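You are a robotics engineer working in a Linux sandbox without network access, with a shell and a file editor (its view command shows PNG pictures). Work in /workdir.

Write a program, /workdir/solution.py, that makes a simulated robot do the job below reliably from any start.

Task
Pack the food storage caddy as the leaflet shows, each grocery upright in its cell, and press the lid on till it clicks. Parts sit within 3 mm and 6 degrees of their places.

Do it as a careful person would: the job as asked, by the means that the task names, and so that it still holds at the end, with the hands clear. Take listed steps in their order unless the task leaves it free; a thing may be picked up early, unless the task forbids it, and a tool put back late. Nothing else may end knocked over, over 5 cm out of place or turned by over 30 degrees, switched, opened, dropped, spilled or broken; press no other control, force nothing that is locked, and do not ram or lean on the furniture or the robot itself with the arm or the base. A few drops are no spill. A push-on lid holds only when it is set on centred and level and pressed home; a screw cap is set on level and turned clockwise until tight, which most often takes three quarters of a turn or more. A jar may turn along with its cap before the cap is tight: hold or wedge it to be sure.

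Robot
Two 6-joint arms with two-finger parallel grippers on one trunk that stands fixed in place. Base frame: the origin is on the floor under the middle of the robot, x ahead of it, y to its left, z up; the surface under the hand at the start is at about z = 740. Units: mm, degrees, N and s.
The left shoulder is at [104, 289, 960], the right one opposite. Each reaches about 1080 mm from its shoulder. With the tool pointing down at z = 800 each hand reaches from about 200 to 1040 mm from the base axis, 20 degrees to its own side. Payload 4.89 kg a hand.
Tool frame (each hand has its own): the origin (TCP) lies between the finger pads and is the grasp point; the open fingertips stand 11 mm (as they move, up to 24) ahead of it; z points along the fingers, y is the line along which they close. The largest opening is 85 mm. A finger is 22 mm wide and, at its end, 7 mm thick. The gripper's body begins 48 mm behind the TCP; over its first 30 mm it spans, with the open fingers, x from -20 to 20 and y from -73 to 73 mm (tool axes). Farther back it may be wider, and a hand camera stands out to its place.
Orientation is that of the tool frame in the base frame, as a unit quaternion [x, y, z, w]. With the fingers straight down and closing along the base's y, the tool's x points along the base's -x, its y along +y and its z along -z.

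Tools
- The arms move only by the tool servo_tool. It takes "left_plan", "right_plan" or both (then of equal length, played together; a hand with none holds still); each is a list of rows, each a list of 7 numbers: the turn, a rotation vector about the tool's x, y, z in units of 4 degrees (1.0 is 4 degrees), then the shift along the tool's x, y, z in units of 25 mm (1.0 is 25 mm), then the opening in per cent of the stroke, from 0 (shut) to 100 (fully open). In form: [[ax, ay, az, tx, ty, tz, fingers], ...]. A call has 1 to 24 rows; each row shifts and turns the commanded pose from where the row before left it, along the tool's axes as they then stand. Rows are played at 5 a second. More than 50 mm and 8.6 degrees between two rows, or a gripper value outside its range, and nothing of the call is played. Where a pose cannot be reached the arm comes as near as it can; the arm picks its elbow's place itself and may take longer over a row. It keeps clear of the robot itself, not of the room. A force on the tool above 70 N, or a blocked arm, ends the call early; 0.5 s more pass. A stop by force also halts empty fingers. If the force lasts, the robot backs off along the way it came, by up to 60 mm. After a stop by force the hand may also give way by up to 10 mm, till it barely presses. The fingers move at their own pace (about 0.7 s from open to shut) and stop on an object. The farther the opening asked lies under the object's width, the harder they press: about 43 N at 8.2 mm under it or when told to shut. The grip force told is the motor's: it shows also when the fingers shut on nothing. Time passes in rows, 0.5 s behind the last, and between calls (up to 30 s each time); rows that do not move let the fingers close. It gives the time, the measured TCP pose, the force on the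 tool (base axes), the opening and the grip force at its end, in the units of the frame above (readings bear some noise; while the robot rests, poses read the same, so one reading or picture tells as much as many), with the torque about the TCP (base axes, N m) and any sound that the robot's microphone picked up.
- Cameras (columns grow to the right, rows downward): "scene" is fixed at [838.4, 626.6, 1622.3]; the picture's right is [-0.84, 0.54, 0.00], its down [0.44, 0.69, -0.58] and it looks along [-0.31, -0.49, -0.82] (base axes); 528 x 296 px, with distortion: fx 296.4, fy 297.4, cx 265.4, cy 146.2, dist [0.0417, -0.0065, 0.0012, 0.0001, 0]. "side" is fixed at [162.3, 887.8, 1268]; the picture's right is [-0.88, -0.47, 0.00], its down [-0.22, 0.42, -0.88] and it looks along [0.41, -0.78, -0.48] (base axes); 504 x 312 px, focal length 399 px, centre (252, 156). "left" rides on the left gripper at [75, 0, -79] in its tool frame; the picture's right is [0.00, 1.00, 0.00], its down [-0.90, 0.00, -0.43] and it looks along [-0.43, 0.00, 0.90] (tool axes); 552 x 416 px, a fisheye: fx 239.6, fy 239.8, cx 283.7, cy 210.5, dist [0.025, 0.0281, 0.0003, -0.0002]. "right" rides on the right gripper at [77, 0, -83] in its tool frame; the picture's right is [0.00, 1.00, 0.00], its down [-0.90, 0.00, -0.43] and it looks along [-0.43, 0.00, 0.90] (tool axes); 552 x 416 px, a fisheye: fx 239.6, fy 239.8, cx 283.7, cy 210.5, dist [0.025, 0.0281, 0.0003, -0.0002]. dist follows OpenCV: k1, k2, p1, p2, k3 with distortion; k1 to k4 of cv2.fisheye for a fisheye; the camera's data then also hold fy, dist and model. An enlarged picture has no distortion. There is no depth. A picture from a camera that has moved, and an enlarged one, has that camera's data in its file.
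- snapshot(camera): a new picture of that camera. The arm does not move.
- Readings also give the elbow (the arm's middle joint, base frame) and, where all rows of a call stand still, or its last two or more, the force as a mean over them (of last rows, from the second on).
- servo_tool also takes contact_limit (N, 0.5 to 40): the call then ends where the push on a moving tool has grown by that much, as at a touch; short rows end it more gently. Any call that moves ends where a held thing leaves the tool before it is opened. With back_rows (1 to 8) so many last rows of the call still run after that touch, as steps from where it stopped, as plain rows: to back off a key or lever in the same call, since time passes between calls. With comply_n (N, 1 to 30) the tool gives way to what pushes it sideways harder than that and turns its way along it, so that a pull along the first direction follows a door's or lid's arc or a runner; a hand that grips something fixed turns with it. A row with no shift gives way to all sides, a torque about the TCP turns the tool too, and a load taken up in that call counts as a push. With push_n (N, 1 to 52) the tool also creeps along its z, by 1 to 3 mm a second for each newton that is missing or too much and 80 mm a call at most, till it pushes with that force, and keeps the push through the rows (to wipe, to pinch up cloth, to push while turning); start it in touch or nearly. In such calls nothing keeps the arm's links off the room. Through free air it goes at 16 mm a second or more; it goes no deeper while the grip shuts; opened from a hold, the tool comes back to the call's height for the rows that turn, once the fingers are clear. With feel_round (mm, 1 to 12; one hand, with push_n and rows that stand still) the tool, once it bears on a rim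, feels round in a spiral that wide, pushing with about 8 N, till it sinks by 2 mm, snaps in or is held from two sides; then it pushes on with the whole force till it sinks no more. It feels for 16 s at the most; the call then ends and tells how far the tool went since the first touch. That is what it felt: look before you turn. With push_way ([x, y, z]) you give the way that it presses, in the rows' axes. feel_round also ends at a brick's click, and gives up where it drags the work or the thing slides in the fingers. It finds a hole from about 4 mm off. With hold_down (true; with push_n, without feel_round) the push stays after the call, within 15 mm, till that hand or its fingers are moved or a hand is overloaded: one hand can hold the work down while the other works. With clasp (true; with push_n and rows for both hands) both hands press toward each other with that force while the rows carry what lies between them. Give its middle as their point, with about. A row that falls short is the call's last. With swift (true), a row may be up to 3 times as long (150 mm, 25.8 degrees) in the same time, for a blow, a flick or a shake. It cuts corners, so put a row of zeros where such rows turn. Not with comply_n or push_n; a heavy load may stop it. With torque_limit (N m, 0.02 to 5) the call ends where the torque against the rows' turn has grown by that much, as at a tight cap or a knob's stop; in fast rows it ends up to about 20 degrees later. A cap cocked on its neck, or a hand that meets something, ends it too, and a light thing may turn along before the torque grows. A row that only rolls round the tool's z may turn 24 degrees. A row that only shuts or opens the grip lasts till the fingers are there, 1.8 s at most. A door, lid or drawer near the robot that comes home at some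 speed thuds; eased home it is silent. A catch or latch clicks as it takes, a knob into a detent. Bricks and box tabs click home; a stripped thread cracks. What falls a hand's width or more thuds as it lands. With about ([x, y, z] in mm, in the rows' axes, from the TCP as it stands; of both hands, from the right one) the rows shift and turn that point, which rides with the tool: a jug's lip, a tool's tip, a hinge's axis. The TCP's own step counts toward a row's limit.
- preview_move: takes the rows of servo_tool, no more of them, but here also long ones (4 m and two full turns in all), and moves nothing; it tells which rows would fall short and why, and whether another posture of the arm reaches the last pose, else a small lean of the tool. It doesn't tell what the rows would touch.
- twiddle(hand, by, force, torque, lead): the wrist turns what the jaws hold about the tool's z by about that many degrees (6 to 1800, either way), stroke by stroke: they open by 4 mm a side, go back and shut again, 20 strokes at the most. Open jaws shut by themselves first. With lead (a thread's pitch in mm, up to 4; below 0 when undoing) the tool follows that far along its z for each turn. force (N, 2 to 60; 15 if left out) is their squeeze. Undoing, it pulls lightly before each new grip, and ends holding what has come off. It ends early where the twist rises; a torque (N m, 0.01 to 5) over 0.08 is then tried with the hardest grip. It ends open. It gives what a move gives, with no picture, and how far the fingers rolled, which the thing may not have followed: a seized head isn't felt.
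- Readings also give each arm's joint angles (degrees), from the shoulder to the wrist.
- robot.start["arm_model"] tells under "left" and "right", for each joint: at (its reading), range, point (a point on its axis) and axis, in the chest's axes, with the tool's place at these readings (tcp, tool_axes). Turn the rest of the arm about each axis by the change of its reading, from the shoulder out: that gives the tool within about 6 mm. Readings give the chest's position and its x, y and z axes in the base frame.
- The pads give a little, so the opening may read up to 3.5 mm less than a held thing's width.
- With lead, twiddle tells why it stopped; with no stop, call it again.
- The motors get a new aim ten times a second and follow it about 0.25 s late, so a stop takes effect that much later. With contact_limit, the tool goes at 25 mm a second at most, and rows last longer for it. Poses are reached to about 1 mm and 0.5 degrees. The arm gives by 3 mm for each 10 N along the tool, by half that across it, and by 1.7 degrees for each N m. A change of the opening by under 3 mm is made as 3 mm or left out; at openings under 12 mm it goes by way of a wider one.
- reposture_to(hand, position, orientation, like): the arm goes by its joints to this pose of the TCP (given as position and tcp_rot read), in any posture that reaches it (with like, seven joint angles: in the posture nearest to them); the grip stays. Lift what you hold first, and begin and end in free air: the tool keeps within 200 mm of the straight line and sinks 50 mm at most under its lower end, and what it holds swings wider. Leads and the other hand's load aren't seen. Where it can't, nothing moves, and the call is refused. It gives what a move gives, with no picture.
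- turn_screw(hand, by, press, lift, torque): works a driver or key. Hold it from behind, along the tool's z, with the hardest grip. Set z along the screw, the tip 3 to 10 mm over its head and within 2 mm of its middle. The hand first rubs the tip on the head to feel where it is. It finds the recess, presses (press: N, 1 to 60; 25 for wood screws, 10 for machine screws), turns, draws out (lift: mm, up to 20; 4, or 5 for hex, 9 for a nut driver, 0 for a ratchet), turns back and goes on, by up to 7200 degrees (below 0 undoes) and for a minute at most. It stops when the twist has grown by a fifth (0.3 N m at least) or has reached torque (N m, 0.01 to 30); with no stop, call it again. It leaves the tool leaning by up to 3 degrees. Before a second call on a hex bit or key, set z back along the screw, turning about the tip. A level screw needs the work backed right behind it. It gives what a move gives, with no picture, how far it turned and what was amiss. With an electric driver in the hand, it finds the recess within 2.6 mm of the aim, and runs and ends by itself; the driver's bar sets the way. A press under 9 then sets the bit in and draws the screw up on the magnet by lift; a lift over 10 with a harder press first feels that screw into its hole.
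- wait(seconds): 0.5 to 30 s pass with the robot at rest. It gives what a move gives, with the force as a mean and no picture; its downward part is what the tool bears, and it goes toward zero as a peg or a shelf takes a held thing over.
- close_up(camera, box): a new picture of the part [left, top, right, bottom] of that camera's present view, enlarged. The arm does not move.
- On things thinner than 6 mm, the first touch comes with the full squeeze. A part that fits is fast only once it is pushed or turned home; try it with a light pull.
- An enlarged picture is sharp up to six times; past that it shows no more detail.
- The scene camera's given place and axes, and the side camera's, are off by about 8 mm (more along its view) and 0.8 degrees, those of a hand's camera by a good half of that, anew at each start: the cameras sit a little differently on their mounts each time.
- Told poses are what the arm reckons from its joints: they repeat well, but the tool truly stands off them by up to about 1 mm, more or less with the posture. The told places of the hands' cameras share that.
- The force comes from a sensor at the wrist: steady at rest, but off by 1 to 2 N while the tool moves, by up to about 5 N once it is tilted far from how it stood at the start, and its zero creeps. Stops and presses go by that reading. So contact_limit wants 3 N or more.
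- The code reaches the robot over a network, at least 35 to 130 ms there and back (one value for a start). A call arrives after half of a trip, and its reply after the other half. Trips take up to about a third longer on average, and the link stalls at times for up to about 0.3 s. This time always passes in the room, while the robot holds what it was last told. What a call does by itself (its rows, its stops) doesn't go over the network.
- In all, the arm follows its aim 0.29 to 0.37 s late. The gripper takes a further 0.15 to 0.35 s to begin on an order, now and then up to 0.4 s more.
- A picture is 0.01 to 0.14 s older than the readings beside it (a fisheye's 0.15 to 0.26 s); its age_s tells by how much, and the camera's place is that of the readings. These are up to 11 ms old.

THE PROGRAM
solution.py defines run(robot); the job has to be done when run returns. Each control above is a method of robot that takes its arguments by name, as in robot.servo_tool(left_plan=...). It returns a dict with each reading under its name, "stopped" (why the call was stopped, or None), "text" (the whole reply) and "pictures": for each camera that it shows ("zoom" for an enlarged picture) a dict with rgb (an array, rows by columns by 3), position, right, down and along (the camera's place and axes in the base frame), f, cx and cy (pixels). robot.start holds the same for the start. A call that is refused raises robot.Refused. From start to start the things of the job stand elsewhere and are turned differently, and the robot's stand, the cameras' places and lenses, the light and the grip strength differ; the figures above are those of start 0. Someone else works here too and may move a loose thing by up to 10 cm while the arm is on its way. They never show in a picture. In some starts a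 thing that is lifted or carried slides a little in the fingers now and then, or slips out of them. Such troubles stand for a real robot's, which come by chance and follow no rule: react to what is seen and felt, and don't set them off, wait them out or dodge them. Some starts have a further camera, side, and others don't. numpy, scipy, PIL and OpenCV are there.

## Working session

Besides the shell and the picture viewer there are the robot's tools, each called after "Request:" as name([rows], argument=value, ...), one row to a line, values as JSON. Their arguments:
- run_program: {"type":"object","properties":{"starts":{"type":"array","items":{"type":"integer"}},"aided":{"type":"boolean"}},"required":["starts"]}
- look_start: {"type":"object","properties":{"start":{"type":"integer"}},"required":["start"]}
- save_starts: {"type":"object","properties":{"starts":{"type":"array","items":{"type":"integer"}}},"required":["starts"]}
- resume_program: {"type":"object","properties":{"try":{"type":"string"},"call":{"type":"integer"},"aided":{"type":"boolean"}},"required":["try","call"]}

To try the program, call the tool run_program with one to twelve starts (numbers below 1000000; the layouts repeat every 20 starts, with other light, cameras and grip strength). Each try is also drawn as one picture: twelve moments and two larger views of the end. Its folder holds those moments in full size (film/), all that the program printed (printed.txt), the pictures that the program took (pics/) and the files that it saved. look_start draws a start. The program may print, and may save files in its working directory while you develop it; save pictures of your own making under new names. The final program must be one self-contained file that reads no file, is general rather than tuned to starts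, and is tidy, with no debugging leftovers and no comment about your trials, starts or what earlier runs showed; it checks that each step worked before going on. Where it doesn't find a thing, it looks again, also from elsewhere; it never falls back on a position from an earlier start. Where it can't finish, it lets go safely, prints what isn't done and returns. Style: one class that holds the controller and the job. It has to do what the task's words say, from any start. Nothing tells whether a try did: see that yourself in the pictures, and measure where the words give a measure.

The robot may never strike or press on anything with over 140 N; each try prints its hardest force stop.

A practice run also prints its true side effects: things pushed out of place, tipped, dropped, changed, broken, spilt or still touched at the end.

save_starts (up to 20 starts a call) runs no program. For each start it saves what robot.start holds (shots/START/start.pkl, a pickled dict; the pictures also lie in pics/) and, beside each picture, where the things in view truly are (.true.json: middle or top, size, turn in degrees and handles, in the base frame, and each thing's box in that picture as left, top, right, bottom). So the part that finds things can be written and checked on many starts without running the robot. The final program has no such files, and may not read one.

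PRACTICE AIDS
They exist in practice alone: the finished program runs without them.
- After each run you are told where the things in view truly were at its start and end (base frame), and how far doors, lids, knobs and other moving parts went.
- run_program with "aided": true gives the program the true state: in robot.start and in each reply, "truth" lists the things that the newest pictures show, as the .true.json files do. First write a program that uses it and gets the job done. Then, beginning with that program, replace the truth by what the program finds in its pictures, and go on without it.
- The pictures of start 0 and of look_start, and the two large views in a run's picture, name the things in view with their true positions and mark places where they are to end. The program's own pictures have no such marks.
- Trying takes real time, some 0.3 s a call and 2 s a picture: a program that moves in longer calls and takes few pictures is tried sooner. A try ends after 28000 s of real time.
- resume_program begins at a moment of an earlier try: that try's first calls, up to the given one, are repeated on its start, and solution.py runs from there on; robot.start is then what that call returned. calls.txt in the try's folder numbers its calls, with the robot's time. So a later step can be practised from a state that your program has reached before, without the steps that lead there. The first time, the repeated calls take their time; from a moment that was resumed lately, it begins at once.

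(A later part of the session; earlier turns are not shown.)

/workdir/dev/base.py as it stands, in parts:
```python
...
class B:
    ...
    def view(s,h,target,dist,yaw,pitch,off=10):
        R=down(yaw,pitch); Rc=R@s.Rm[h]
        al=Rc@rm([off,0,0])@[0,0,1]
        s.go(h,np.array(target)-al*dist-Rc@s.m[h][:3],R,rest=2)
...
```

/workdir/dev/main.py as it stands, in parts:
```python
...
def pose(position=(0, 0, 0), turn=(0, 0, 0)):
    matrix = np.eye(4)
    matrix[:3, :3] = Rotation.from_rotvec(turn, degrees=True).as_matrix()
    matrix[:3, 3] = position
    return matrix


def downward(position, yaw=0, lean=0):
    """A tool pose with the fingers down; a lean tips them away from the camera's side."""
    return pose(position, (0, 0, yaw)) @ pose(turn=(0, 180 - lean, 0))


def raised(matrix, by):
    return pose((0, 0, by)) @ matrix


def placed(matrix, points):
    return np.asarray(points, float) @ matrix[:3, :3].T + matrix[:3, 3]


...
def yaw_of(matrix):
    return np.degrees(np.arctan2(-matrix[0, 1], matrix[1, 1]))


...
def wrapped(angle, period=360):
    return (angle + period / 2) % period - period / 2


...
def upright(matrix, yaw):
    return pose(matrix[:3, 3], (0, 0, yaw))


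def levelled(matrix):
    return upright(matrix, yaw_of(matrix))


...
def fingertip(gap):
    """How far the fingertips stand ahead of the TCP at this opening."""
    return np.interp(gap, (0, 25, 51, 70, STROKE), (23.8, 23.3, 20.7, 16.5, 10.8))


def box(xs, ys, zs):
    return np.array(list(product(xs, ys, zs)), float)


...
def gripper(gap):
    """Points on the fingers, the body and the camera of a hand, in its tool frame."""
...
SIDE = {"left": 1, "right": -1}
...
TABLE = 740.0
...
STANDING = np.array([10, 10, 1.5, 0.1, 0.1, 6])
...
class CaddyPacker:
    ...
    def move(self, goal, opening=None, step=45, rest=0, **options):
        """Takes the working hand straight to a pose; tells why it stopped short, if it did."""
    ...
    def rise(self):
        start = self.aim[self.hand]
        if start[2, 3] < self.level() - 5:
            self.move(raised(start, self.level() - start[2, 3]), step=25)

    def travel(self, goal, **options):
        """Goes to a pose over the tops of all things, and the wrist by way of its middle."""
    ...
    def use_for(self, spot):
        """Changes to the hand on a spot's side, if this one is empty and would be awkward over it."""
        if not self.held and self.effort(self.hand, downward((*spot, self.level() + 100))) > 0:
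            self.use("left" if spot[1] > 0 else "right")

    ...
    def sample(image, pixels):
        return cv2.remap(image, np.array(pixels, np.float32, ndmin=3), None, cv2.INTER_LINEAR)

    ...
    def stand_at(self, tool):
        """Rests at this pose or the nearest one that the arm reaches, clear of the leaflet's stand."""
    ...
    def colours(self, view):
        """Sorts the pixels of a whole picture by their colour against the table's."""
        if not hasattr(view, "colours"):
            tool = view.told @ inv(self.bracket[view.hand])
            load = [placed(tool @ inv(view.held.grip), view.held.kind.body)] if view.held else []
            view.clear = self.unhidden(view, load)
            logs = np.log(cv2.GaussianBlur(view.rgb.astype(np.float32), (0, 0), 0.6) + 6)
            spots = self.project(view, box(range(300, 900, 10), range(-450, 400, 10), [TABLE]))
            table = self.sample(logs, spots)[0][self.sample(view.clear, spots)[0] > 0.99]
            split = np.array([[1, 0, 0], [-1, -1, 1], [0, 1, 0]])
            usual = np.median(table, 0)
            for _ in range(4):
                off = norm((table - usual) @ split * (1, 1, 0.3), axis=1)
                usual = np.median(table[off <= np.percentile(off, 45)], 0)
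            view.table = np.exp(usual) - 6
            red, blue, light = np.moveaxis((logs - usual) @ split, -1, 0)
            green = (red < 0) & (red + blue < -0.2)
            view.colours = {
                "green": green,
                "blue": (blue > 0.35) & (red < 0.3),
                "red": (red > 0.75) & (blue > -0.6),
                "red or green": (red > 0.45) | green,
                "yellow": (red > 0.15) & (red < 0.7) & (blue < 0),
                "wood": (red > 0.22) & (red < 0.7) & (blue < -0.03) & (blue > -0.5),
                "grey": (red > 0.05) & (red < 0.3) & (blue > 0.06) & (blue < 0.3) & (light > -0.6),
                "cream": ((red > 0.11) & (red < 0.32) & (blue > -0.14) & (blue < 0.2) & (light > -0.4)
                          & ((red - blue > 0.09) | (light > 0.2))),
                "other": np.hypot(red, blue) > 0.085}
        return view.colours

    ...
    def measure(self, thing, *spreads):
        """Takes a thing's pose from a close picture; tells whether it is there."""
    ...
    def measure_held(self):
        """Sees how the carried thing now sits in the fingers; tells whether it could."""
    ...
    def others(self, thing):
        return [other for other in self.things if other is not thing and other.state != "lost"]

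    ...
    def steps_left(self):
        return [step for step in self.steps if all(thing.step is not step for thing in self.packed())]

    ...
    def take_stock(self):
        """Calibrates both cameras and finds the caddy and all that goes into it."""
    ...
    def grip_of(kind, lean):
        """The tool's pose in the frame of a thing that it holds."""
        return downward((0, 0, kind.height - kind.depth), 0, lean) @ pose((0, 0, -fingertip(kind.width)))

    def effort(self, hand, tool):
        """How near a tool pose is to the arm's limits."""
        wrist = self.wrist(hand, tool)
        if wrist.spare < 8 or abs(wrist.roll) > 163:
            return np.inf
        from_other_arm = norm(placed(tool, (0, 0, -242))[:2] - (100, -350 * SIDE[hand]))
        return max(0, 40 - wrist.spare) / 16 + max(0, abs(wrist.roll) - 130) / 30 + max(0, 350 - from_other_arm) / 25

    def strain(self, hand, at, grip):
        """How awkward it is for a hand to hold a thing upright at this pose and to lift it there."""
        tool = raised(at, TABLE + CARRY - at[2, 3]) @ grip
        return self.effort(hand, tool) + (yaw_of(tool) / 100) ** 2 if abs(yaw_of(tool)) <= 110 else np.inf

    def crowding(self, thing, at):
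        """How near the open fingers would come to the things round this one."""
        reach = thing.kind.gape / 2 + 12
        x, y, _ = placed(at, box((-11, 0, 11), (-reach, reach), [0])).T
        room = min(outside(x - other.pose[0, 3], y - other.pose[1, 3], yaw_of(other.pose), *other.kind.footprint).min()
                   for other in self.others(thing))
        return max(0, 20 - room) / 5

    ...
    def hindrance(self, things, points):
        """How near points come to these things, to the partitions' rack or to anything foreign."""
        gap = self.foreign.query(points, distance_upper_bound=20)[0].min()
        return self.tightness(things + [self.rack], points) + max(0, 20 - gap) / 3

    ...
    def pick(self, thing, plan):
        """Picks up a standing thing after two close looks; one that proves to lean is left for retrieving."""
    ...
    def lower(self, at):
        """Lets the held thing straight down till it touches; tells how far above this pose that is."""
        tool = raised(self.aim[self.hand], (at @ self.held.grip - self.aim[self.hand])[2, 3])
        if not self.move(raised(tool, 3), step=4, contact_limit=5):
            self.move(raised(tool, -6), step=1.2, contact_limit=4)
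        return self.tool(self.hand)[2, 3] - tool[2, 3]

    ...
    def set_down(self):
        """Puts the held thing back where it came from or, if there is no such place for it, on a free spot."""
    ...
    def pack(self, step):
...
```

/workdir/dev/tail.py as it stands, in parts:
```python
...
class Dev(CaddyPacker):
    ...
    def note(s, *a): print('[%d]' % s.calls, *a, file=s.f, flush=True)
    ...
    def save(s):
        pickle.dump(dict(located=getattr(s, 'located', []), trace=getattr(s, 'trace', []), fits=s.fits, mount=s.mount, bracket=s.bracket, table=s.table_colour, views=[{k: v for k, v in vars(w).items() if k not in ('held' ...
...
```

```bash
cd /workdir; for r in 56 58 61 62; do echo "== $r"; grep -E "LOCATE|RETRIEVE|SETBACK|MOVED|SEARCHED|LAY|LOWER|DRAG|ROLL" runs/035_start$r/log.txt | cut -c1-190 | head -40; done; cat dev/mk.sh; ls dev
```

```text
== 56
[55] LAY saltine stack caddy 1.006712712084015 [628.86  83.39 740.  ]
[78]    MOVED saltine stack [635.  24. 783.] yaw -172.0 tilt 0 nearest before 62 tool at [622.2 130.8 835.2]
[93]  LOCATE 0 saltine stack 0.49 [637.  23. 784.] tilt 178 err [-2. -0. -1.] true tilt 0
[107]  LOCATE 1 saltine stack 0.48 [637.  24. 784.] tilt 178 err [-2. -1. -1.] true tilt 0
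[115] SEARCHED saltine stack standing [637.  24. 784.] tilt 2 err [-2. -1. -1.] true tilt 0
[161] SETBACK the right hand did not get through (stopped in row 4 (right hand): the force on the tool changed by as much as was asked)
[170] SETBACK the right hand did not get through (stopped in row 4 (right hand): the force on the tool changed by as much as was asked)
[179] SETBACK the right hand did not get through (stopped in row 4 (right hand): the force on the tool changed by as much as was asked)
[209] SETBACK the right hand did not get through (stopped in row 4 (right hand): the force on the tool changed by as much as was asked)
[239] SETBACK the right hand did not get through (stopped in row 4 (right hand): the force on the tool changed by as much as was asked)
[239] LAY can caddy 0.8773251515889189 [438.83  56.95 740.  ]
[242] SETBACK lay the saltine stack slipped out of the fingers
[242] LAY saltine stack lid 13.435443279855113 [424.52 179.85 740.  ]
[242] LAY jar caddy 0.6748251515889188 [630.22  83.35 740.  ]
[264]    MOVED salsa jar [638.  25. 780.] yaw 30.0 tilt 0 nearest before 60 tool at [623.8 130.7 835.6]
[279]  LOCATE 2 saltine stack 0.28 [ 485. -171.  869.] tilt 179 err [-1.  1. -0.] true tilt 0
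[293]  LOCATE 3 saltine stack 0.28 [ 485. -171.  869.] tilt 1 err [-1.  1. -0.] true tilt 0
[301] SEARCHED saltine stack fallen [ 485. -171.  869.] tilt 1 err [-1.  1. -0.] true tilt 0
[315]  LOCATE 4 jar 0.40 [641.  24. 782.] tilt 4 err [-3.  1. -2.] true tilt 0
[329]  LOCATE 5 jar 0.41 [641.  24. 781.] tilt 3 err [-3.  1. -1.] true tilt 0
[329] SEARCHED jar standing [641.  24. 781.] tilt 3 err [-3.  1. -1.] true tilt 0
[375] SETBACK the right hand did not get through (stopped in row 5 (right hand): the force on the tool changed by as much as was asked)
[384] SETBACK the right hand did not get through (stopped in row 6 (right hand): the force on the tool changed by as much as was asked)
[393] SETBACK the right hand did not get through (stopped in row 6 (right hand): the force on the tool changed by as much as was asked)
[428] SETBACK the right hand did not get through (stopped in row 6 (right hand): the force on the tool changed by as much as was asked)
[463] SETBACK the right hand did not get through (stopped in row 5 (right hand): the force on the tool changed by as much as was asked)
[463] LAY can lid 0.09614249149514667 [423.54 178.22 740.  ]
[466] SETBACK lay the jar slipped out of the fingers
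== 58
[55] LAY saltine stack caddy 0.2773931418184196 [758.53  90.83 740.  ]
[77]    MOVED saltine stack [698.  98. 783.] yaw 84.0 tilt 0 nearest before 60 tool at [805.9  85.4 836. ]
[92]  LOCATE 0 saltine stack 0.55 [697.  96. 785.] tilt 2 err [ 1.  2. -2.] true tilt 0
[106]  LOCATE 1 saltine stack 0.56 [698.  96. 784.] tilt 2 err [ 0.  2. -1.] true tilt 0
[114] SEARCHED saltine stack standing [698.  96. 784.] tilt 2 err [ 0.  2. -1.] true tilt 0
[161] SETBACK the left hand did not get through (stopped in row 5 (left hand): the force on the tool changed by as much as was asked)
[170] SETBACK the left hand did not get through (stopped in row 4 (left hand): the force on the tool changed by as much as was asked)
[179] SETBACK the left hand did not get through (stopped in row 4 (left hand): the force on the tool changed by as much as was asked)
[209] SETBACK the left hand did not get through (stopped in row 4 (left hand): the force on the tool changed by as much as was asked)
[239] SETBACK the left hand did not get through (stopped in row 4 (left hand): the force on the tool changed by as much as was asked)
[239] LAY can caddy 18.6164482360608 [757.89  93.33 740.  ]
[239] LAY saltine stack lid 13.997154945236641 [452.51 214.83 740.  ]
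[239] LAY jar caddy 18.61597872797645 [757.87  93.13 740.  ]
[239] LAY can lid 0.16609371415893687 [542.17 135.06 740.  ]
[242] SETBACK lay the saltine stack slipped out of the fingers
== 61
[55] LAY saltine stack caddy 0.3370125289200808 [509.92 147.71 740.  ]
[77]    MOVED saltine stack [563. 119. 783.] yaw -117.0 tilt 0 nearest before 61 tool at [467.3 170.4 835.5]
[92]  LOCATE 0 saltine stack 0.54 [563. 120. 783.] tilt 179 err [-0. -1. -0.] true tilt 0
[106]  LOCATE 1 saltine stack 0.54 [563. 120. 783.] tilt 0 err [ 0. -1. -0.] true tilt 0
[114] SEARCHED saltine stack standing [563. 120. 783.] tilt 0 err [ 0. -1. -0.] true tilt 0
[160] SETBACK the left hand did not get through (stopped in row 5 (left hand): the force on the tool changed by as much as was asked)
[169] SETBACK the left hand did not get through (stopped in row 5 (left hand): the force on the tool changed by as much as was asked)
[178] SETBACK the left hand did not get through (stopped in row 5 (left hand): the force on the tool changed by as much as was asked)
[208] SETBACK the left hand did not get through (stopped in row 5 (left hand): the force on the tool changed by as much as was asked)
[238] SETBACK the left hand did not get through (stopped in row 5 (left hand): the force on the tool changed by as much as was asked)
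[238] LAY can caddy 0.3736105635793612 [422.69 -21.61 740.  ]
[241]    MOVED saltine stack [817. 134. 764.] yaw 177.0 tilt 90 nearest before 116 tool at [ 483.   280.7 1025.2]
[241] SETBACK lay the saltine stack slipped out of the fingers
[241] LAY saltine stack lid 13.839878802535175 [494.51 207.65 740.  ]
[241] LAY jar caddy 0.07361056357936119 [510.8  150.33 740.  ]
[264]    MOVED salsa jar [563. 121. 780.] yaw -34.0 tilt 0 nearest before 62 tool at [467.4 171.5 835.8]
[281]  LOCATE 2 saltine stack 0.24 [561. 774. 776.] tilt 91 err [ 256. -640.  -12.] true tilt 90
[295] SEARCHED saltine stack lost [ 451.  561. 1061.] tilt 0 err [  63. -559. -274.] true tilt 0
== 62
[54] LAY saltine stack lid 0.801699212314998 [532.87 106.56 740.  ]
[76]    MOVED saltine stack [537. 168. 783.] yaw 88.0 tilt 0 nearest before 62 tool at [530.8  59.  835.6]
[91]  LOCATE 0 saltine stack 0.58 [537. 168. 783.] tilt 0 err [ 0. -0. -0.] true tilt 0
[105]  LOCATE 1 saltine stack 0.57 [536. 168. 783.] tilt 180 err [ 1. -0. -0.] true tilt 0
[113] SEARCHED saltine stack standing [536. 168. 783.] tilt 0 err [ 1. -0. -0.] true tilt 0
[159] SETBACK the right hand did not get through (stopped in row 5 (right hand): the force on the tool changed by as much as was asked)
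[168] SETBACK the right hand did not get through (stopped in row 5 (right hand): the force on the tool changed by as much as was asked)
[177] SETBACK the right hand did not get through (stopped in row 5 (right hand): the force on the tool changed by as much as was asked)
[207] SETBACK the right hand did not get through (stopped in row 5 (right hand): the force on the tool changed by as much as was asked)
[215]    MOVED saltine stack [600. 191. 783.] yaw 89.0 tilt 0 nearest before 67 tool at [539.  165.9 871.1]
[222] SETBACK the saltine stack is not where it was
[222] LAY jar caddy 0.007048860670467068 [ 659.39 -123.8   740.  ]
[244]    MOVED salsa jar [ 600. -134.  780.] yaw 103.0 tilt 0 nearest before 60 tool at [ 707.5 -116.9  835. ]
[259]  LOCATE 2 saltine stack 0.59 [601. 191. 784.] tilt 179 err [-1.  0. -1.] true tilt 0
[273]  LOCATE 3 saltine stack 0.62 [600. 191. 783.] tilt 179 err [ 0.  0. -0.] true tilt 0
[281] SEARCHED saltine stack standing [600. 191. 783.] tilt 1 err [ 0.  0. -0.] true tilt 0
[295]  LOCATE 4 jar 0.42 [ 600. -134.  780.] tilt 0 err [-0.  0. -0.] true tilt 0
[309]  LOCATE 5 jar 0.42 [ 600. -134.  780.] tilt 1 err [-0.  0. -0.] true tilt 0
[309] SEARCHED jar standing [ 600. -134.  780.] tilt 1 err [-0.  0. -0.] true tilt 0
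[355] SETBACK the right hand did not get through (stopped in row 6 (right hand): the force on the tool changed by as much as was asked)
[364] SETBACK the right hand did not get through (stopped in row 6 (right hand): the force on the tool changed by as much as was asked)
[373] SETBACK the right hand did not get through (stopped in row 6 (right hand): the force on the tool changed by as much as was asked)
[408] SETBACK the right hand did not get through (stopped in row 6 (right hand): the force on the tool changed by as much as was asked)
[443] SETBACK the right hand did not get through (stopped in row 6 (right hand): the force on the tool changed by as much as was asked)
[443] LAY can lid 1.5037816082141537 [333.53 114.53 740.  ]
[446] SETBACK lay the jar slipped out of the fingers
[446] LAY saltine stack caddy 13.83525703270675 [ 659.5  -121.45  740.  ]
[446] LAY can caddy 0.006918779616070298 [ 659.77 -123.33  740.  ]
[468]    MOVED tomato paste can [ 599. -133.  783.] yaw -19.0 tilt 0 nearest before 62 tool at [ 707.5 -116.3  835.3]
[483]  LOCATE 6 can 0.32 [ 599. -133.  783.] tilt 0 err [ 0.  0. -0.] true tilt 0
[497]  LOCATE 7 can 0.32 [ 599. -133.  783.] tilt 1 err [ 0.  0. -0.] true tilt 0
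[497] SEARCHED can standing [ 599. -133.  783.] tilt 1 err [ 0.  0. -0.] true tilt 0
[511]  LOCATE 8 jar 0.14 [ 755. -368.  864.] tilt 5 err [-1. -3.  2.] true tilt 0
[525]  LOCATE 9 jar 0.16 [ 755. -371.  865.] tilt 3 err [-1. -0.  1.] true tilt 0
[525] SEARCHED jar fallen [ 755. -371.  865.] tilt 3 err [-1. -0.  1.] true tilt 0
[531]    MOVED salsa jar [ 755. -376.  866.] yaw -174.0 tilt 0 nearest before 5 tool at [ 744.6 -375.6  857.6]
[531] SETBACK the can was in the fingers' way
[546]  LOCATE 10 can 0.27 [ 743. -377.  784.] tilt 2 err [ 1. -0. -1.] true tilt 0
[560]  LOCATE 11 can 0.28 [ 743. -377.  784.] tilt 2 err [ 1. -0. -1.] true tilt 0
[560] SEARCHED can standing [ 743. -377.  784.] tilt 2 err [ 1. -0. -1.] true tilt 0
cd /workdir; cat dev/main.py dev/tail.py $1 > solution.py; python -m py_compile solution.py
__pycache__
a1.py
a2.py
a3.py
a4.py
a5.py
a6.py
a7.py
acc.py
allfit.py
askew.py
askew2.py
b1.py
b2.py
b3.py
b4.py
ba.py
base.py
c1.py
c2.py
c3.py
c4.py
cad0.py
cad1.py
cadv.py
canband.py
canloc.py
cb.py
cb2.py
cb3.py
cb4.py
chk.py
ct.py
ct2.py
drops.py
ed.py
end028.txt
ev.sh
fin.py
ft.py
gv.py
lf.py
lg.sh
loc.py
lt.py
lv.py
lv3.py
main.py
main_v1.py
main_v10.py
main_v11.py
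main_v2.py
main_v3.py
main_v4.py
main_v5.py
main_v6.py
main_v7.py
main_v8.py
main_v9.py
mk.sh
mont.py
ob.py
pr.py
refit.py
runloc.sh
sh.py
shl.py
shl2.py
summ.py
t1.py
t2.py
t3.py
t4.py
tail.py
tr.py
x_drop.py
x_pinch.py
x_rec.py
x_res.py
x_slip.py
x_wall.py
```

```bash
cd /workdir; cat dev/tail.py | head -120; python - <<'E'
import re
s=open('dev/main.py').read()
old="""            table = self.sample(logs, spots)[0][self.sample(view.clear, spots)[0] > 0.99]
"""
new="""            shown = self.sample(view.clear, spots)[0] > 0.99
            table = self.sample(logs, spots)[0][shown] if shown.sum() > 20 else logs[view.clear > 0]
"""
assert old in s
open('dev/main.py','w').write(s.replace(old,new))
E
cp dev/main.py dev/main_v12.py
```

```text
# ======== development only
import pickle, traceback, time
np.set_printoptions(suppress=True, precision=2, linewidth=220)
class Dev(CaddyPacker):
    most = 8
    def __init__(s, robot):
        s.f = open('log.txt', 'w'); s.fits = []; s.truth = []; s.calls = 0
        class Wrap:
            start = robot.start; Refused = robot.Refused
            def __getattr__(w, name):
                def call(**kw):
                    r = getattr(robot, name)(**kw); s.calls += 1
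                    if r.get('truth'): s.truth = r['truth']; s.watch(r)
                    for k in r:
                        if any(x in k for x in ('sound', 'heard', 'slid', 'slip', 'left the')): s.note('   KEY', k, r[k])
                    return r
                return call
        super().__init__(Wrap())
    def watch(s, r):
        s.known = getattr(s, 'known', []); s.trace = getattr(s, 'trace', [])
        rd = r if 'left_position' in r else s.reading
        s.trace.append((s.calls, s.hand, s.held and s.held.name, {k: v for k, v in rd.items() if k not in ('pictures', 'text', 'truth', 'arm_model')}, r['truth']))
        JOB = ('storage caddy', 'long partition', 'short partition', 'tomato paste can', 'saltine stack', 'salsa jar', 'caddy lid', 'partition block')
        for t in r['truth']:
            n = t['name']
            if n not in JOB: continue
            c = np.array(t['centre']); old = [o for o in s.known if o['name'] == n]
            if s.held and s.held.name.split()[0] in n and (c[2] > 800 or norm(placed(inv(s.tool(s.hand)), c)) < 75): continue
            d = min([norm(c - o['centre']) for o in old] or [99])
            if d > 5:
                s.known.append(t)
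                if s.calls > 50 and not (getattr(s, 'last', None) == n.split()[-1] and s.hand and norm(placed(inv(s.tool(s.hand)), c)) < 75 and not t.get('tilt')): s.note('   MOVED', n, c, 'yaw', t.get('yaw'), 'tilt', t.get('tilt'), 'nearest before %.0f' % d, 'tool at', s.tool(s.hand)[:3, 3])
        if s.held: s.last = s.held.name.split()[-1]
    def note(s, *a): print('[%d]' % s.calls, *a, file=s.f, flush=True)
    def move(s, goal, **kw):
        try: r = super().move(goal, **kw)
        except RuntimeError:
            s.note('   LOST', goal[:3, 3], s.tool(s.hand)[:3, 3], s.reading['stopped'], s.reading[s.hand + '_gripper_width'], s.reading.get('heard')); raise
        h = s.hand; e = inv(goal) @ s.tool(h); d = s.reading
        s.note('  mv', h[0], goal[:3, 3].round(1), 'yaw %.1f' % yaw_of(goal), {k: v for k, v in kw.items() if k not in ('rest', 'step')} or '', 'e', e[:3, 3].round(1), turn_of(e).round(1), 'F', d[h + '_ft_force'], 'w', d[h + '_gripper_width'], d[h + '_grasp_force'], 't', d['clock'], 'STOP ' + r if r else '')
        if r: s.note('   TEXT', ' | '.join(l for l in d['text'].split('\n') if not l.startswith(('left_', 'right_', 'chest', 'clock')) and 'joints allow' not in l)[:600])
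        return r
    def fit(s, view, kind, guess, spread, outlines, solids=(), **kw):
        at, sup = super().fit(view, kind, guess, spread, outlines, solids, **kw)
        name = [n for n, k in KINDS.items() if k is kind]; name = name[0] if name else 'other'
        e = inv(guess) @ at; key = name.split()[0]
        full = {'caddy': 'storage caddy', 'lid': 'caddy lid', 'can': 'tomato paste can', 'jar': 'salsa jar'}.get(name, name)
        tt = [t for t in s.truth if t['name'] == full]; mid = placed(at, (0, 0, kind.height / 2)); tx = ''; tr = None
        if tt:
            tr = min(tt, key=lambda t: norm(np.array(t['centre']) - mid)); tool = view.told @ inv(s.bracket[view.hand])
            tx = 'true-est(tool) %s yaw %.1f tilt %s' % (((np.array(tr['centre']) - mid) @ tool[:3, :3]).round(1), wrapped(tr['yaw'] - yaw_of(at), kind.period or 1e-3), tr.get('tilt'))
        s.note(' FIT', len(s.fits), name, 'HELD' if s.held and s.held.kind is kind else '', 'sup %.2f' % sup, 'd', e[:3, 3].round(1), turn_of(e).round(1), 'at', at[:3, 3].round(1), tx)
        s.fits.append(dict(view={k: v for k, v in vars(view).items() if k not in ('held', 'clear')}, name=name, guess=guess, spread=spread, outlines=outlines, solids=[(w, vars(k), m) for w, k, m in solids], at=at, sup=sup, truth=tr, held=bool(s.held and s.held.kind is kind), kw=kw))
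        return at, sup
    def plan(s, thing, target, *a, **kw):
        p = super().plan(thing, target, *a, **kw)
        s.note(' plan', thing.name, thing.pose[:2, 3], '->', target[:2, 3], 'cost %.2f' % p.cost, *((p.hand, 'take %.0f' % yaw_of(p.take), 'lean %.0f' % np.degrees(np.arcsin(p.grip[0, 2]))) if p.cost < 1e9 else ()))
        return p
    def search(s, thing):
        s.nsearch = getattr(s, 'nsearch', 0) + 1
        s.note('SEARCH', thing.name, thing.pose[:3, 3])
        if s.nsearch > s.most: raise TimeoutError('too many searches')
        try: super().search(thing)
        finally: s.note('SEARCHED', thing.name, thing.state, s.versus(thing, thing.pose))
    def versus(s, thing, at):
        mid = placed(at, (0, 0, thing.kind.height / 2)); full = {'lid': 'caddy lid', 'can': 'tomato paste can', 'jar': 'salsa jar'}.get(thing.name, thing.name)
        tt = [t for t in s.truth if t['name'] == full]; t = min(tt, key=lambda t: norm(t['centre'] - mid)) if tt else None
        return '%s tilt %.0f' % (mid.round(0), np.degrees(np.arccos(np.clip(at[2, 2], -1, 1)))) + (' err %s true tilt %s' % ((t['centre'] - mid).round(0), t.get('tilt')) if t else '')
    def locate(s, thing, views, middle, half):
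        at, score = super().locate(thing, views, middle, half)
        s.located = getattr(s, 'located', []) + [dict(name=thing.name, at=at, score=score, middle=middle, half=half, views=[{k: x for k, x in vars(v).items() if k not in ('held', 'colours', 'clear')} for v in views], known=[(o.name, o.pose) for o in s.others(thing)], rack=s.rack.pose, truth=s.truth)]
        s.note(' LOCATE', len(s.located) - 1, thing.name, '%.2f' % score, s.versus(thing, at)); return at, score
    def plan_retrieval(s, thing, target):
        p = super().plan_retrieval(thing, target)
        if p.cost < 1e9:
            g = inv(p.at) @ p.tool
            s.note(' RETRIEVE', thing.name, 'cost %.1f' % p.cost, p.hand, 'tilt %.0f' % tilt_of(p.tool), 'roll %.0f' % s.wrist(p.hand, p.tool).roll, 'grip', g[:3, 3].round(0), g[:3, 2].round(2), 'gape', p.gape, 'skew %.0f' % tilt_of(inv(p.at) @ thing.pose), 'squeeze %.1f' % p.squeeze)
        return p
    def hand_over(s, thing):
        s.note(' HANDOVER'); super().hand_over(thing); s.note(' HANDED', s.versus(thing, s.tool(s.hand) @ inv(thing.grip)))
    def show_held(s):
        before = s.held.grip; super().show_held(); e = before @ inv(s.held.grip)
        s.note(' SHOWN', 'change', e[:3, 3].round(1), turn_of(e).round(1), 'sup %.2f' % s.fits[-1]['sup'], s.versus(s.held, s.tool(s.hand) @ inv(s.held.grip)))
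    def make_room(s, thing, plan):
        r = super().make_room(thing, plan)
        if r: s.note('SETBACK (made room)')
        return r
    def lower(s, at):
        r = super().lower(at); s.note('short', r); return r
    def inspect(s, thing):
        try: super().inspect(thing)
        finally:
            error = inv(s.caddy.pose @ thing.step.seat) @ thing.pose; s.note('RESULT', thing.name, error[:3, 3], turn_of(error))
    def attempt(s, step):
        try: super().attempt(step)
        except s.setbacks as setback: s.note('SETBACK', setback); raise
    def draw_clear(s, thing):
        s.note('SETBACK (draw)'); super().draw_clear(thing); s.note('SETBACK (no way to draw)')
    def roll_clear(s, thing):
        s.note('SETBACK (roll)'); super().roll_clear(thing); s.note('SETBACK (no way to roll)')
    def review(s):
        s.note('REVIEW'); super().review(); s.note('REVIEWED')
    def save(s):
        pickle.dump(dict(located=getattr(s, 'located', []), trace=getattr(s, 'trace', []), fits=s.fits, mount=s.mount, bracket=s.bracket, table=s.table_colour, views=[{k: v for k, v in vars(w).items() if k not in ('held', 'colours', 'clear')} for w in getattr(s, 'views', [])]), open('fits.pkl', 'wb'))
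def run(robot):
    d = Dev(robot)
    try: d.do_job()
    except Exception: d.note(traceback.format_exc()); print(traceback.format_exc()[-300:])
    d.save()
```

```bash
cd /workdir; cat > dev/x_wall.py <<'E'

class Wall(Dev):
    most = 12
    def lay(s, name, wall):
        thing = next(t for t in s.things if t.name == name and t.state == 'standing')
        hx, hy = wall.kind.footprint; r = thing.kind.footprint[0]; best = None
        tilt = pose((0, 0, r * 0.707), (0, 45, 0)); g0 = s.grip_of(thing.kind, 0)
        for hand, side, d, x0 in product(SIDE, (1, -1), (1, -1), (-80, -60, -40)):
            at = levelled(wall.pose) @ pose((d * x0, side * (hy + r + 22), 0), (0, 0, 0 if d > 0 else 180)); at[2, 3] = TABLE
            toward = -side * levelled(wall.pose)[:3, 1]
            strip = np.vstack([placed(at, box(np.arange(-40, 130, 8), [0], [5])) - toward * k for k in (-20, 0, 25, 50, 70)])
            tool = at @ tilt @ g0
            c = s.hindrance([o for o in s.others(thing) if o is not wall], np.r_[strip, placed(tool, gripper(62))]) + s.effort(hand, tool) + s.effort(hand, raised(tool, 100))
            c += min(s.strain(hand, upright(thing.pose, yaw_of(thing.pose) + t), g0) + s.crowding(thing, upright(thing.pose, yaw_of(thing.pose) + t)) for t in range(0, 360, thing.kind.period or 15))
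            if best is None or c < best[0]: best = (c, at, hand, toward)
        c, at, hand, toward = best; s.note('LAY', name, wall.name, c, at[:3, 3])
        if c > 8: return None
        take = min((upright(thing.pose, yaw_of(thing.pose) + t) for t in range(0, 360, thing.kind.period or 15)), key=lambda a: s.strain(hand, a, g0) + s.crowding(thing, a))
        s.pick(thing, SimpleNamespace(hand=hand, grip=g0, take=take)); s.measure_held()
        t = at @ tilt
        s.travel(raised(t, 140) @ thing.grip, rest=2); s.lower(t)
        s.held = None; s.move(s.aim[hand], opening=thing.free + 4, rest=6); s.move(s.aim[hand] @ pose((0, 0, -40)), step=15); s.rise()
        mid = placed(at, (18 + thing.kind.height / 2, 0, 0)); yaw = wrapped(np.degrees(np.arctan2(toward[1], toward[0])) + 90, 180)
        a = downward(mid - toward * 60 + (0, 0, 18 + fingertip(0)), yaw); b = pose(toward * (60 - r - 7 + 20)) @ a
        s.travel(raised(a, 80), opening=0, rest=3, roughly=True); s.move(a, step=15, contact_limit=5); s.move(b, step=3, contact_limit=3); s.move(raised(s.aim[hand], 80), rest=4)
        thing.state = 'lost'; thing.pose = pose(mid); thing.origin = None
        return thing
    def test(s):
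        s.take_stock(); lid = s.things[-1]; s.use_for(lid.pose[:2, 3])
        s.stand_at(downward((*lid.pose[:2, 3], 930))); s.measure(lid, STANDING)
        order = [('can', s.caddy), ('saltine stack', lid), ('jar', s.caddy), ('can', lid), ('saltine stack', s.caddy), ('jar', lid)]
        k = int(abs(s.caddy.pose[0, 3])) % 6; done = 0
        for name, wall in order[k:] + order[:k]:
            if done == 2: break
            if s.held: s.set_down()
            try: thing = s.lay(name, wall)
            except s.setbacks as e: s.note('SETBACK lay', e); thing = None
            if not thing: continue
            done += 1; s.nsearch = 0; s.most = 5
            step = next(st for st in s.steps_left() if st.name == name)
            while any(st is step for st in s.steps_left()) and step.attempts < 6: s.pack(step)
            print(name, 'at', wall.name, thing.state, step.attempts)
def run(robot):
    d = Wall(robot)
    try: d.test()
    except Exception: d.note(traceback.format_exc()); print(traceback.format_exc()[-200:])
    d.save()
E
sh dev/mk.sh dev/x_wall.py
```

```text
(no output)
```

Request:
run_program(starts=[56,58,61,62], aided=true)

```text
start 56: the program ran to its end; ended at 697 s after 373 calls; force stops 0; side effects: none; picture: runs/036_start56/film.png
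truly, at the start (base frame, mm): storage caddy middle [543.0, 1.0, 770.0], turned -82.0 degrees; long partition middle [762.0, 328.0, 780.0], turned -91.0 degrees; short partition middle [727.0, 329.0, 780.0], turned -91.0 degrees; short partition middle [692.0, 329.0, 780.0], turned -91.0 degrees; tomato paste can middle [489.0, -168.0, 783.0], turned -71.0 degrees; tomato paste can middle [627.0, -185.0, 783.0], turned 45.0 degrees; saltine stack middle [719.0, -220.0, 783.0], turned -110.0 degrees; saltine stack middle [714.0, -90.0, 783.0], turned 1.0 degrees; salsa jar middle [823.0, -223.0, 780.0], turned 167.0 degrees; salsa jar middle [377.0, -173.0, 780.0], turned 117.0 degrees; caddy lid middle [431.0, 290.0, 777.0], turned 149.0 degrees; sardine tin middle [512.0, -385.0, 750.0], turned -2.0 degrees; partition block middle [726.0, 329.0, 748.0], turned -91.0 degrees; leaflet middle [894.0, 65.0, 873.0], turned -91.0 degrees; hot sauce bottle middle [637.0, 493.0, 799.0], turned -105.0 degrees; medium sauce bottle middle [555.0, 493.0, 799.0], turned -115.0 degrees
truly, at the end (base frame, mm): storage caddy middle [539.0, 0.0, 770.0], turned -82.0 degrees; long partition middle [762.0, 328.0, 780.0], turned -91.0 degrees; short partition middle [727.0, 329.0, 780.0], turned -91.0 degrees; short partition middle [692.0, 329.0, 780.0], turned -91.0 degrees; tomato paste can middle [489.0, -168.0, 783.0], turned -71.0 degrees; tomato paste can middle [627.0, -185.0, 783.0], turned 45.0 degrees; saltine stack middle [505.0, -4.0, 787.0], turned 99.0 degrees; saltine stack middle [714.0, -90.0, 783.0], turned 1.0 degrees; salsa jar middle [516.0, -71.0, 784.0], turned 39.0 degrees; salsa jar middle [377.0, -173.0, 780.0], turned 117.0 degrees; caddy lid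 middle [431.0, 290.0, 777.0], turned 149.0 degrees; mild sauce bottle middle [555.0, 575.0, 799.0], turned -55.0 degrees; price ticket middle [482.0, 575.0, 770.0], turned -90.0 degrees; medium sauce bottle middle [555.0, 493.0, 799.0], turned -115.0 degrees; price ticket middle [482.0, 497.0, 770.0], turned -90.0 degrees; sardine tin middle [512.0, -385.0, 750.0], turned -2.0 degrees
truly, parts that move: yellow mailer left back ear turns from 90 (shut) to 0 (open) degrees: 0 at the start, 0 to 0 on the way, 0 at the end; yellow mailer left outer wall turns from 90 (shut) to 0 (open) degrees: 0 at the start, 0 to 0 on the way, 0 at the end; yellow mailer left wall top turns from 90 (shut) to 0 (open) degrees: 0 at the start, 0 to 0 on the way, 0 at the end; yellow mailer left lid wing turns from 90 (shut) to 0 (open) degrees: 0 at the start, 0 to 0 on the way, 0 at the end; yellow mailer left inner wall turns from 90 (shut) to 0 (open) degrees: 0 at the start, 0 to 0 on the way, 0 at the end
Looking for the saltine stack.
Setback: the saltine stack had to be drawn clear.
Looking for the saltine stack.
Setback: the saltine stack had to be drawn clear.
Looking for the saltine stack.
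saltine stack at caddy packed 3
Looking for the jar.
Setback: the jar had to be drawn clear.
Looking for the jar.
jar at lid packed 2

start 58: the program ran to its end; ended at 624 s after 312 calls; force stops 0; side effects: none; picture: runs/036_start58/film.png
truly, at the start (base frame, mm): storage caddy middle [678.0, 5.0, 770.0], turned 174.0 degrees; long partition middle [805.0, 283.0, 780.0], turned -96.0 degrees; short partition middle [770.0, 287.0, 780.0], turned -96.0 degrees; short partition middle [735.0, 290.0, 780.0], turned -96.0 degrees; tomato paste can middle [508.0, 48.0, 783.0], turned 114.0 degrees; tomato paste can middle [813.0, -272.0, 783.0], turned 55.0 degrees; saltine stack middle [642.0, -139.0, 783.0], turned 134.0 degrees; saltine stack middle [406.0, -11.0, 783.0], turned 168.0 degrees; salsa jar middle [731.0, -130.0, 780.0], turned -71.0 degrees; salsa jar middle [658.0, -335.0, 780.0], turned -132.0 degrees; caddy lid middle [569.0, 245.0, 777.0], turned 139.0 degrees; medium sauce bottle middle [605.0, 443.0, 799.0], turned -115.0 degrees; hot sauce bottle middle [687.0, 443.0, 799.0], turned -105.0 degrees; price ticket middle [532.0, 447.0, 770.0], turned -90.0 degrees; mild sauce bottle middle [769.0, 443.0, 799.0], turned -80.0 degrees; mild sauce bottle middle [605.0, 525.0, 799.0], turned -55.0 degrees
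truly, at the end (base frame, mm): storage caddy middle [679.0, 7.0, 770.0], turned 175.0 degrees; long partition middle [805.0, 283.0, 780.0], turned -96.0 degrees; short partition middle [770.0, 287.0, 780.0], turned -96.0 degrees; short partition middle [735.0, 290.0, 780.0], turned -96.0 degrees; tomato paste can middle [508.0, 48.0, 783.0], turned 114.0 degrees; tomato paste can middle [749.0, 34.0, 787.0], turned -94.0 degrees; saltine stack middle [584.0, -121.0, 783.0], turned 136.0 degrees; saltine stack middle [406.0, -11.0, 783.0], turned 168.0 degrees; salsa jar middle [615.0, 45.0, 784.0], turned -87.0 degrees; salsa jar middle [658.0, -335.0, 780.0], turned -132.0 degrees; caddy lid middle [569.0, 245.0, 777.0], turned 139.0 degrees; leaflet middle [938.0, -5.0, 873.0], turned -90.0 degrees; partition block middle [768.0, 287.0, 748.0], turned -96.0 degrees; price ticket middle [532.0, 525.0, 770.0], turned -90.0 degrees; price ticket middle [532.0, 603.0, 770.0], turned -90.0 degrees; mild sauce bottle middle [605.0, 525.0, 799.0], turned -55.0 degrees
truly, parts that move: yellow mailer left wall top turns from 90 (shut) to 0 (open) degrees: 0 at the start, 0 to 0 on the way, 0 at the end; yellow mailer left inner wall turns from 90 (shut) to 0 (open) degrees: 0 at the start, 0 to 0 on the way, 0 at the end; yellow mailer left outer wall turns from 90 (shut) to 0 (open) degrees: 0 at the start, 0 to 0 on the way, 0 at the end; yellow mailer left back ear turns from 90 (shut) to 0 (open) degrees: 0 at the start, 0 to 0 on the way, 0 at the end; yellow mailer left front ear turns from 90 (shut) to 0 (open) degrees: -0 at the start, -0 to -0 on the way, -0 at the end; yellow mailer left lid wing turns from 90 (shut) to 0 (open) degrees: 0 at the start, 0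 to 0 on the way, 0 at the end; yellow mailer lid turns from 90 (shut) to 0 (open) degrees: -0 at the start, -0 to -0 on the way, -0 at the end
Looking for the saltine stack.
Looking for the jar.
jar at caddy packed 1
Looking for the can.
Setback: the can had to be drawn clear.
Looking for the can.
can at lid packed 2

start 61: the program ran to its end; ended at 752 s after 383 calls; force stops 0; side effects: none; picture: runs/036_start61/film.png
truly, at the start (base frame, mm): storage caddy middle [529.0, 31.0, 770.0], turned -27.0 degrees; long partition middle [775.0, 336.0, 780.0], turned -71.0 degrees; short partition middle [742.0, 325.0, 780.0], turned -71.0 degrees; short partition middle [709.0, 314.0, 780.0], turned -71.0 degrees; tomato paste can middle [782.0, -53.0, 783.0], turned -156.0 degrees; tomato paste can middle [805.0, -177.0, 783.0], turned 112.0 degrees; saltine stack middle [595.0, -171.0, 783.0], turned -94.0 degrees; saltine stack middle [711.0, 91.0, 783.0], turned -174.0 degrees; salsa jar middle [902.0, -237.0, 780.0], turned 114.0 degrees; salsa jar middle [549.0, -250.0, 780.0], turned -13.0 degrees; caddy lid middle [476.0, 326.0, 777.0], turned -27.0 degrees; medium sauce bottle middle [605.0, 493.0, 799.0], turned -115.0 degrees; hot sauce bottle middle [687.0, 493.0, 799.0], turned -105.0 degrees; partition block middle [741.0, 325.0, 748.0], turned -71.0 degrees; price ticket middle [532.0, 497.0, 770.0], turned -90.0 degrees; mild sauce bottle middle [769.0, 493.0, 799.0], turned -80.0 degrees
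truly, at the end (base frame, mm): storage caddy middle [530.0, 33.0, 770.0], turned -27.0 degrees; long partition middle [775.0, 336.0, 780.0], turned -71.0 degrees; short partition middle [742.0, 325.0, 780.0], turned -71.0 degrees; short partition middle [709.0, 314.0, 780.0], turned -71.0 degrees; tomato paste can middle [782.0, -53.0, 783.0], turned -156.0 degrees; tomato paste can middle [805.0, -177.0, 783.0], turned 112.0 degrees; saltine stack middle [622.0, 199.0, 783.0], turned 90.0 degrees; saltine stack middle [711.0, 91.0, 783.0], turned -174.0 degrees; salsa jar middle [902.0, -237.0, 780.0], turned 114.0 degrees; salsa jar middle [574.0, -28.0, 784.0], turned 88.0 degrees; caddy lid middle [479.0, 331.0, 777.0], turned -27.0 degrees; price ticket middle [532.0, 575.0, 770.0], turned -90.0 degrees; price ticket middle [532.0, 497.0, 770.0], turned -90.0 degrees; mild sauce bottle middle [605.0, 575.0, 799.0], turned -55.0 degrees; price ticket middle [532.0, 653.0, 770.0], turned -90.0 degrees; medium sauce bottle middle [605.0, 493.0, 799.0], turned -115.0 degrees
truly, parts that move: yellow mailer left outer wall turns from 90 (shut) to 0 (open) degrees: 0 at the start, 0 to 0 on the way, 0 at the end; yellow mailer left wall top turns from 90 (shut) to 0 (open) degrees: 0 at the start, 0 to 0 on the way, 0 at the end; yellow mailer left back ear turns from 90 (shut) to 0 (open) degrees: 0 at the start, 0 to 0 on the way, 0 at the end; yellow mailer left inner wall turns from 90 (shut) to 0 (open) degrees: 0 at the start, 0 to 0 on the way, 0 at the end; yellow mailer left front ear turns from 90 (shut) to 0 (open) degrees: -0 at the start, -0 to -0 on the way, -0 at the end
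Looking for the saltine stack.
Setback: the saltine stack had to be drawn clear.
Looking for the saltine stack.
Setback: the saltine stack had to be drawn clear.
Looking for the saltine stack.
saltine stack at lid packed 3
Looking for the jar.
Setback: the jar had to be drawn clear.
Looking for the jar.
jar at caddy packed 2

start 62: the program ran to its end; ended at 714 s after 372 calls; force stops 0; side effects: none; picture: runs/036_start62/film.png
truly, at the start (base frame, mm): storage caddy middle [576.0, -38.0, 770.0], turned -172.0 degrees; long partition middle [765.0, 233.0, 780.0], turned -95.0 degrees; short partition middle [730.0, 236.0, 780.0], turned -95.0 degrees; short partition middle [695.0, 239.0, 780.0], turned -95.0 degrees; tomato paste can middle [755.0, -15.0, 783.0], turned -28.0 degrees; tomato paste can middle [743.0, -376.0, 783.0], turned -105.0 degrees; saltine stack middle [670.0, -274.0, 783.0], turned -19.0 degrees; saltine stack middle [546.0, -266.0, 783.0], turned 41.0 degrees; salsa jar middle [743.0, -221.0, 780.0], turned 91.0 degrees; salsa jar middle [444.0, -322.0, 780.0], turned 163.0 degrees; caddy lid middle [437.0, 180.0, 777.0], turned 88.0 degrees; medium sauce bottle middle [605.0, 443.0, 799.0], turned -115.0 degrees; price ticket middle [532.0, 447.0, 770.0], turned -90.0 degrees; partition block middle [728.0, 236.0, 748.0], turned -95.0 degrees; hot sauce bottle middle [687.0, 443.0, 799.0], turned -105.0 degrees; sardine tin middle [562.0, -435.0, 750.0], turned -2.0 degrees
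truly, at the end (base frame, mm): storage caddy middle [575.0, -35.0, 770.0], turned -171.0 degrees; long partition middle [765.0, 233.0, 780.0], turned -95.0 degrees; short partition middle [730.0, 236.0, 780.0], turned -95.0 degrees; short partition middle [695.0, 239.0, 780.0], turned -95.0 degrees; tomato paste can middle [755.0, -15.0, 783.0], turned -28.0 degrees; tomato paste can middle [637.0, 9.0, 787.0], turned 131.0 degrees; saltine stack middle [670.0, -274.0, 783.0], turned -19.0 degrees; saltine stack middle [569.0, -2.0, 787.0], turned 99.0 degrees; salsa jar middle [743.0, -221.0, 780.0], turned 91.0 degrees; salsa jar middle [444.0, -322.0, 780.0], turned 163.0 degrees; caddy lid middle [433.0, 180.0, 777.0], turned 87.0 degrees; partition block middle [728.0, 236.0, 748.0], turned -95.0 degrees; leaflet middle [909.0, -11.0, 873.0], turned -91.0 degrees; price ticket middle [532.0, 525.0, 770.0], turned -90.0 degrees; price ticket middle [532.0, 603.0, 770.0], turned -90.0 degrees; mild sauce bottle middle [605.0, 525.0, 799.0], turned -55.0 degrees
truly, parts that move: yellow mailer left wall top turns from 90 (shut) to 0 (open) degrees: 0 at the start, 0 to 0 on the way, 0 at the end; yellow mailer left inner wall turns from 90 (shut) to 0 (open) degrees: 0 at the start, 0 to 0 on the way, 0 at the end; yellow mailer left outer wall turns from 90 (shut) to 0 (open) degrees: 0 at the start, 0 to 0 on the way, 0 at the end; yellow mailer left back ear turns from 90 (shut) to 0 (open) degrees: 0 at the start, 0 to 0 on the way, 0 at the end; yellow mailer left front ear turns from 90 (shut) to 0 (open) degrees: -0 at the start, -0 to -0 on the way, -0 at the end; yellow mailer left lid wing turns from 90 (shut) to 0 (open) degrees: 0 at the start, 0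 to 0 on the way, 0 at the end
Looking for the can.
Setback: the can had to be drawn clear.
Looking for the can.
can at caddy packed 2
Looking for the saltine stack.
Setback: the saltine stack had to be drawn clear.
Looking for the saltine stack.
Setback: the saltine stack had to be drawn clear.
Looking for the saltine stack.
saltine stack at lid packed 3
```

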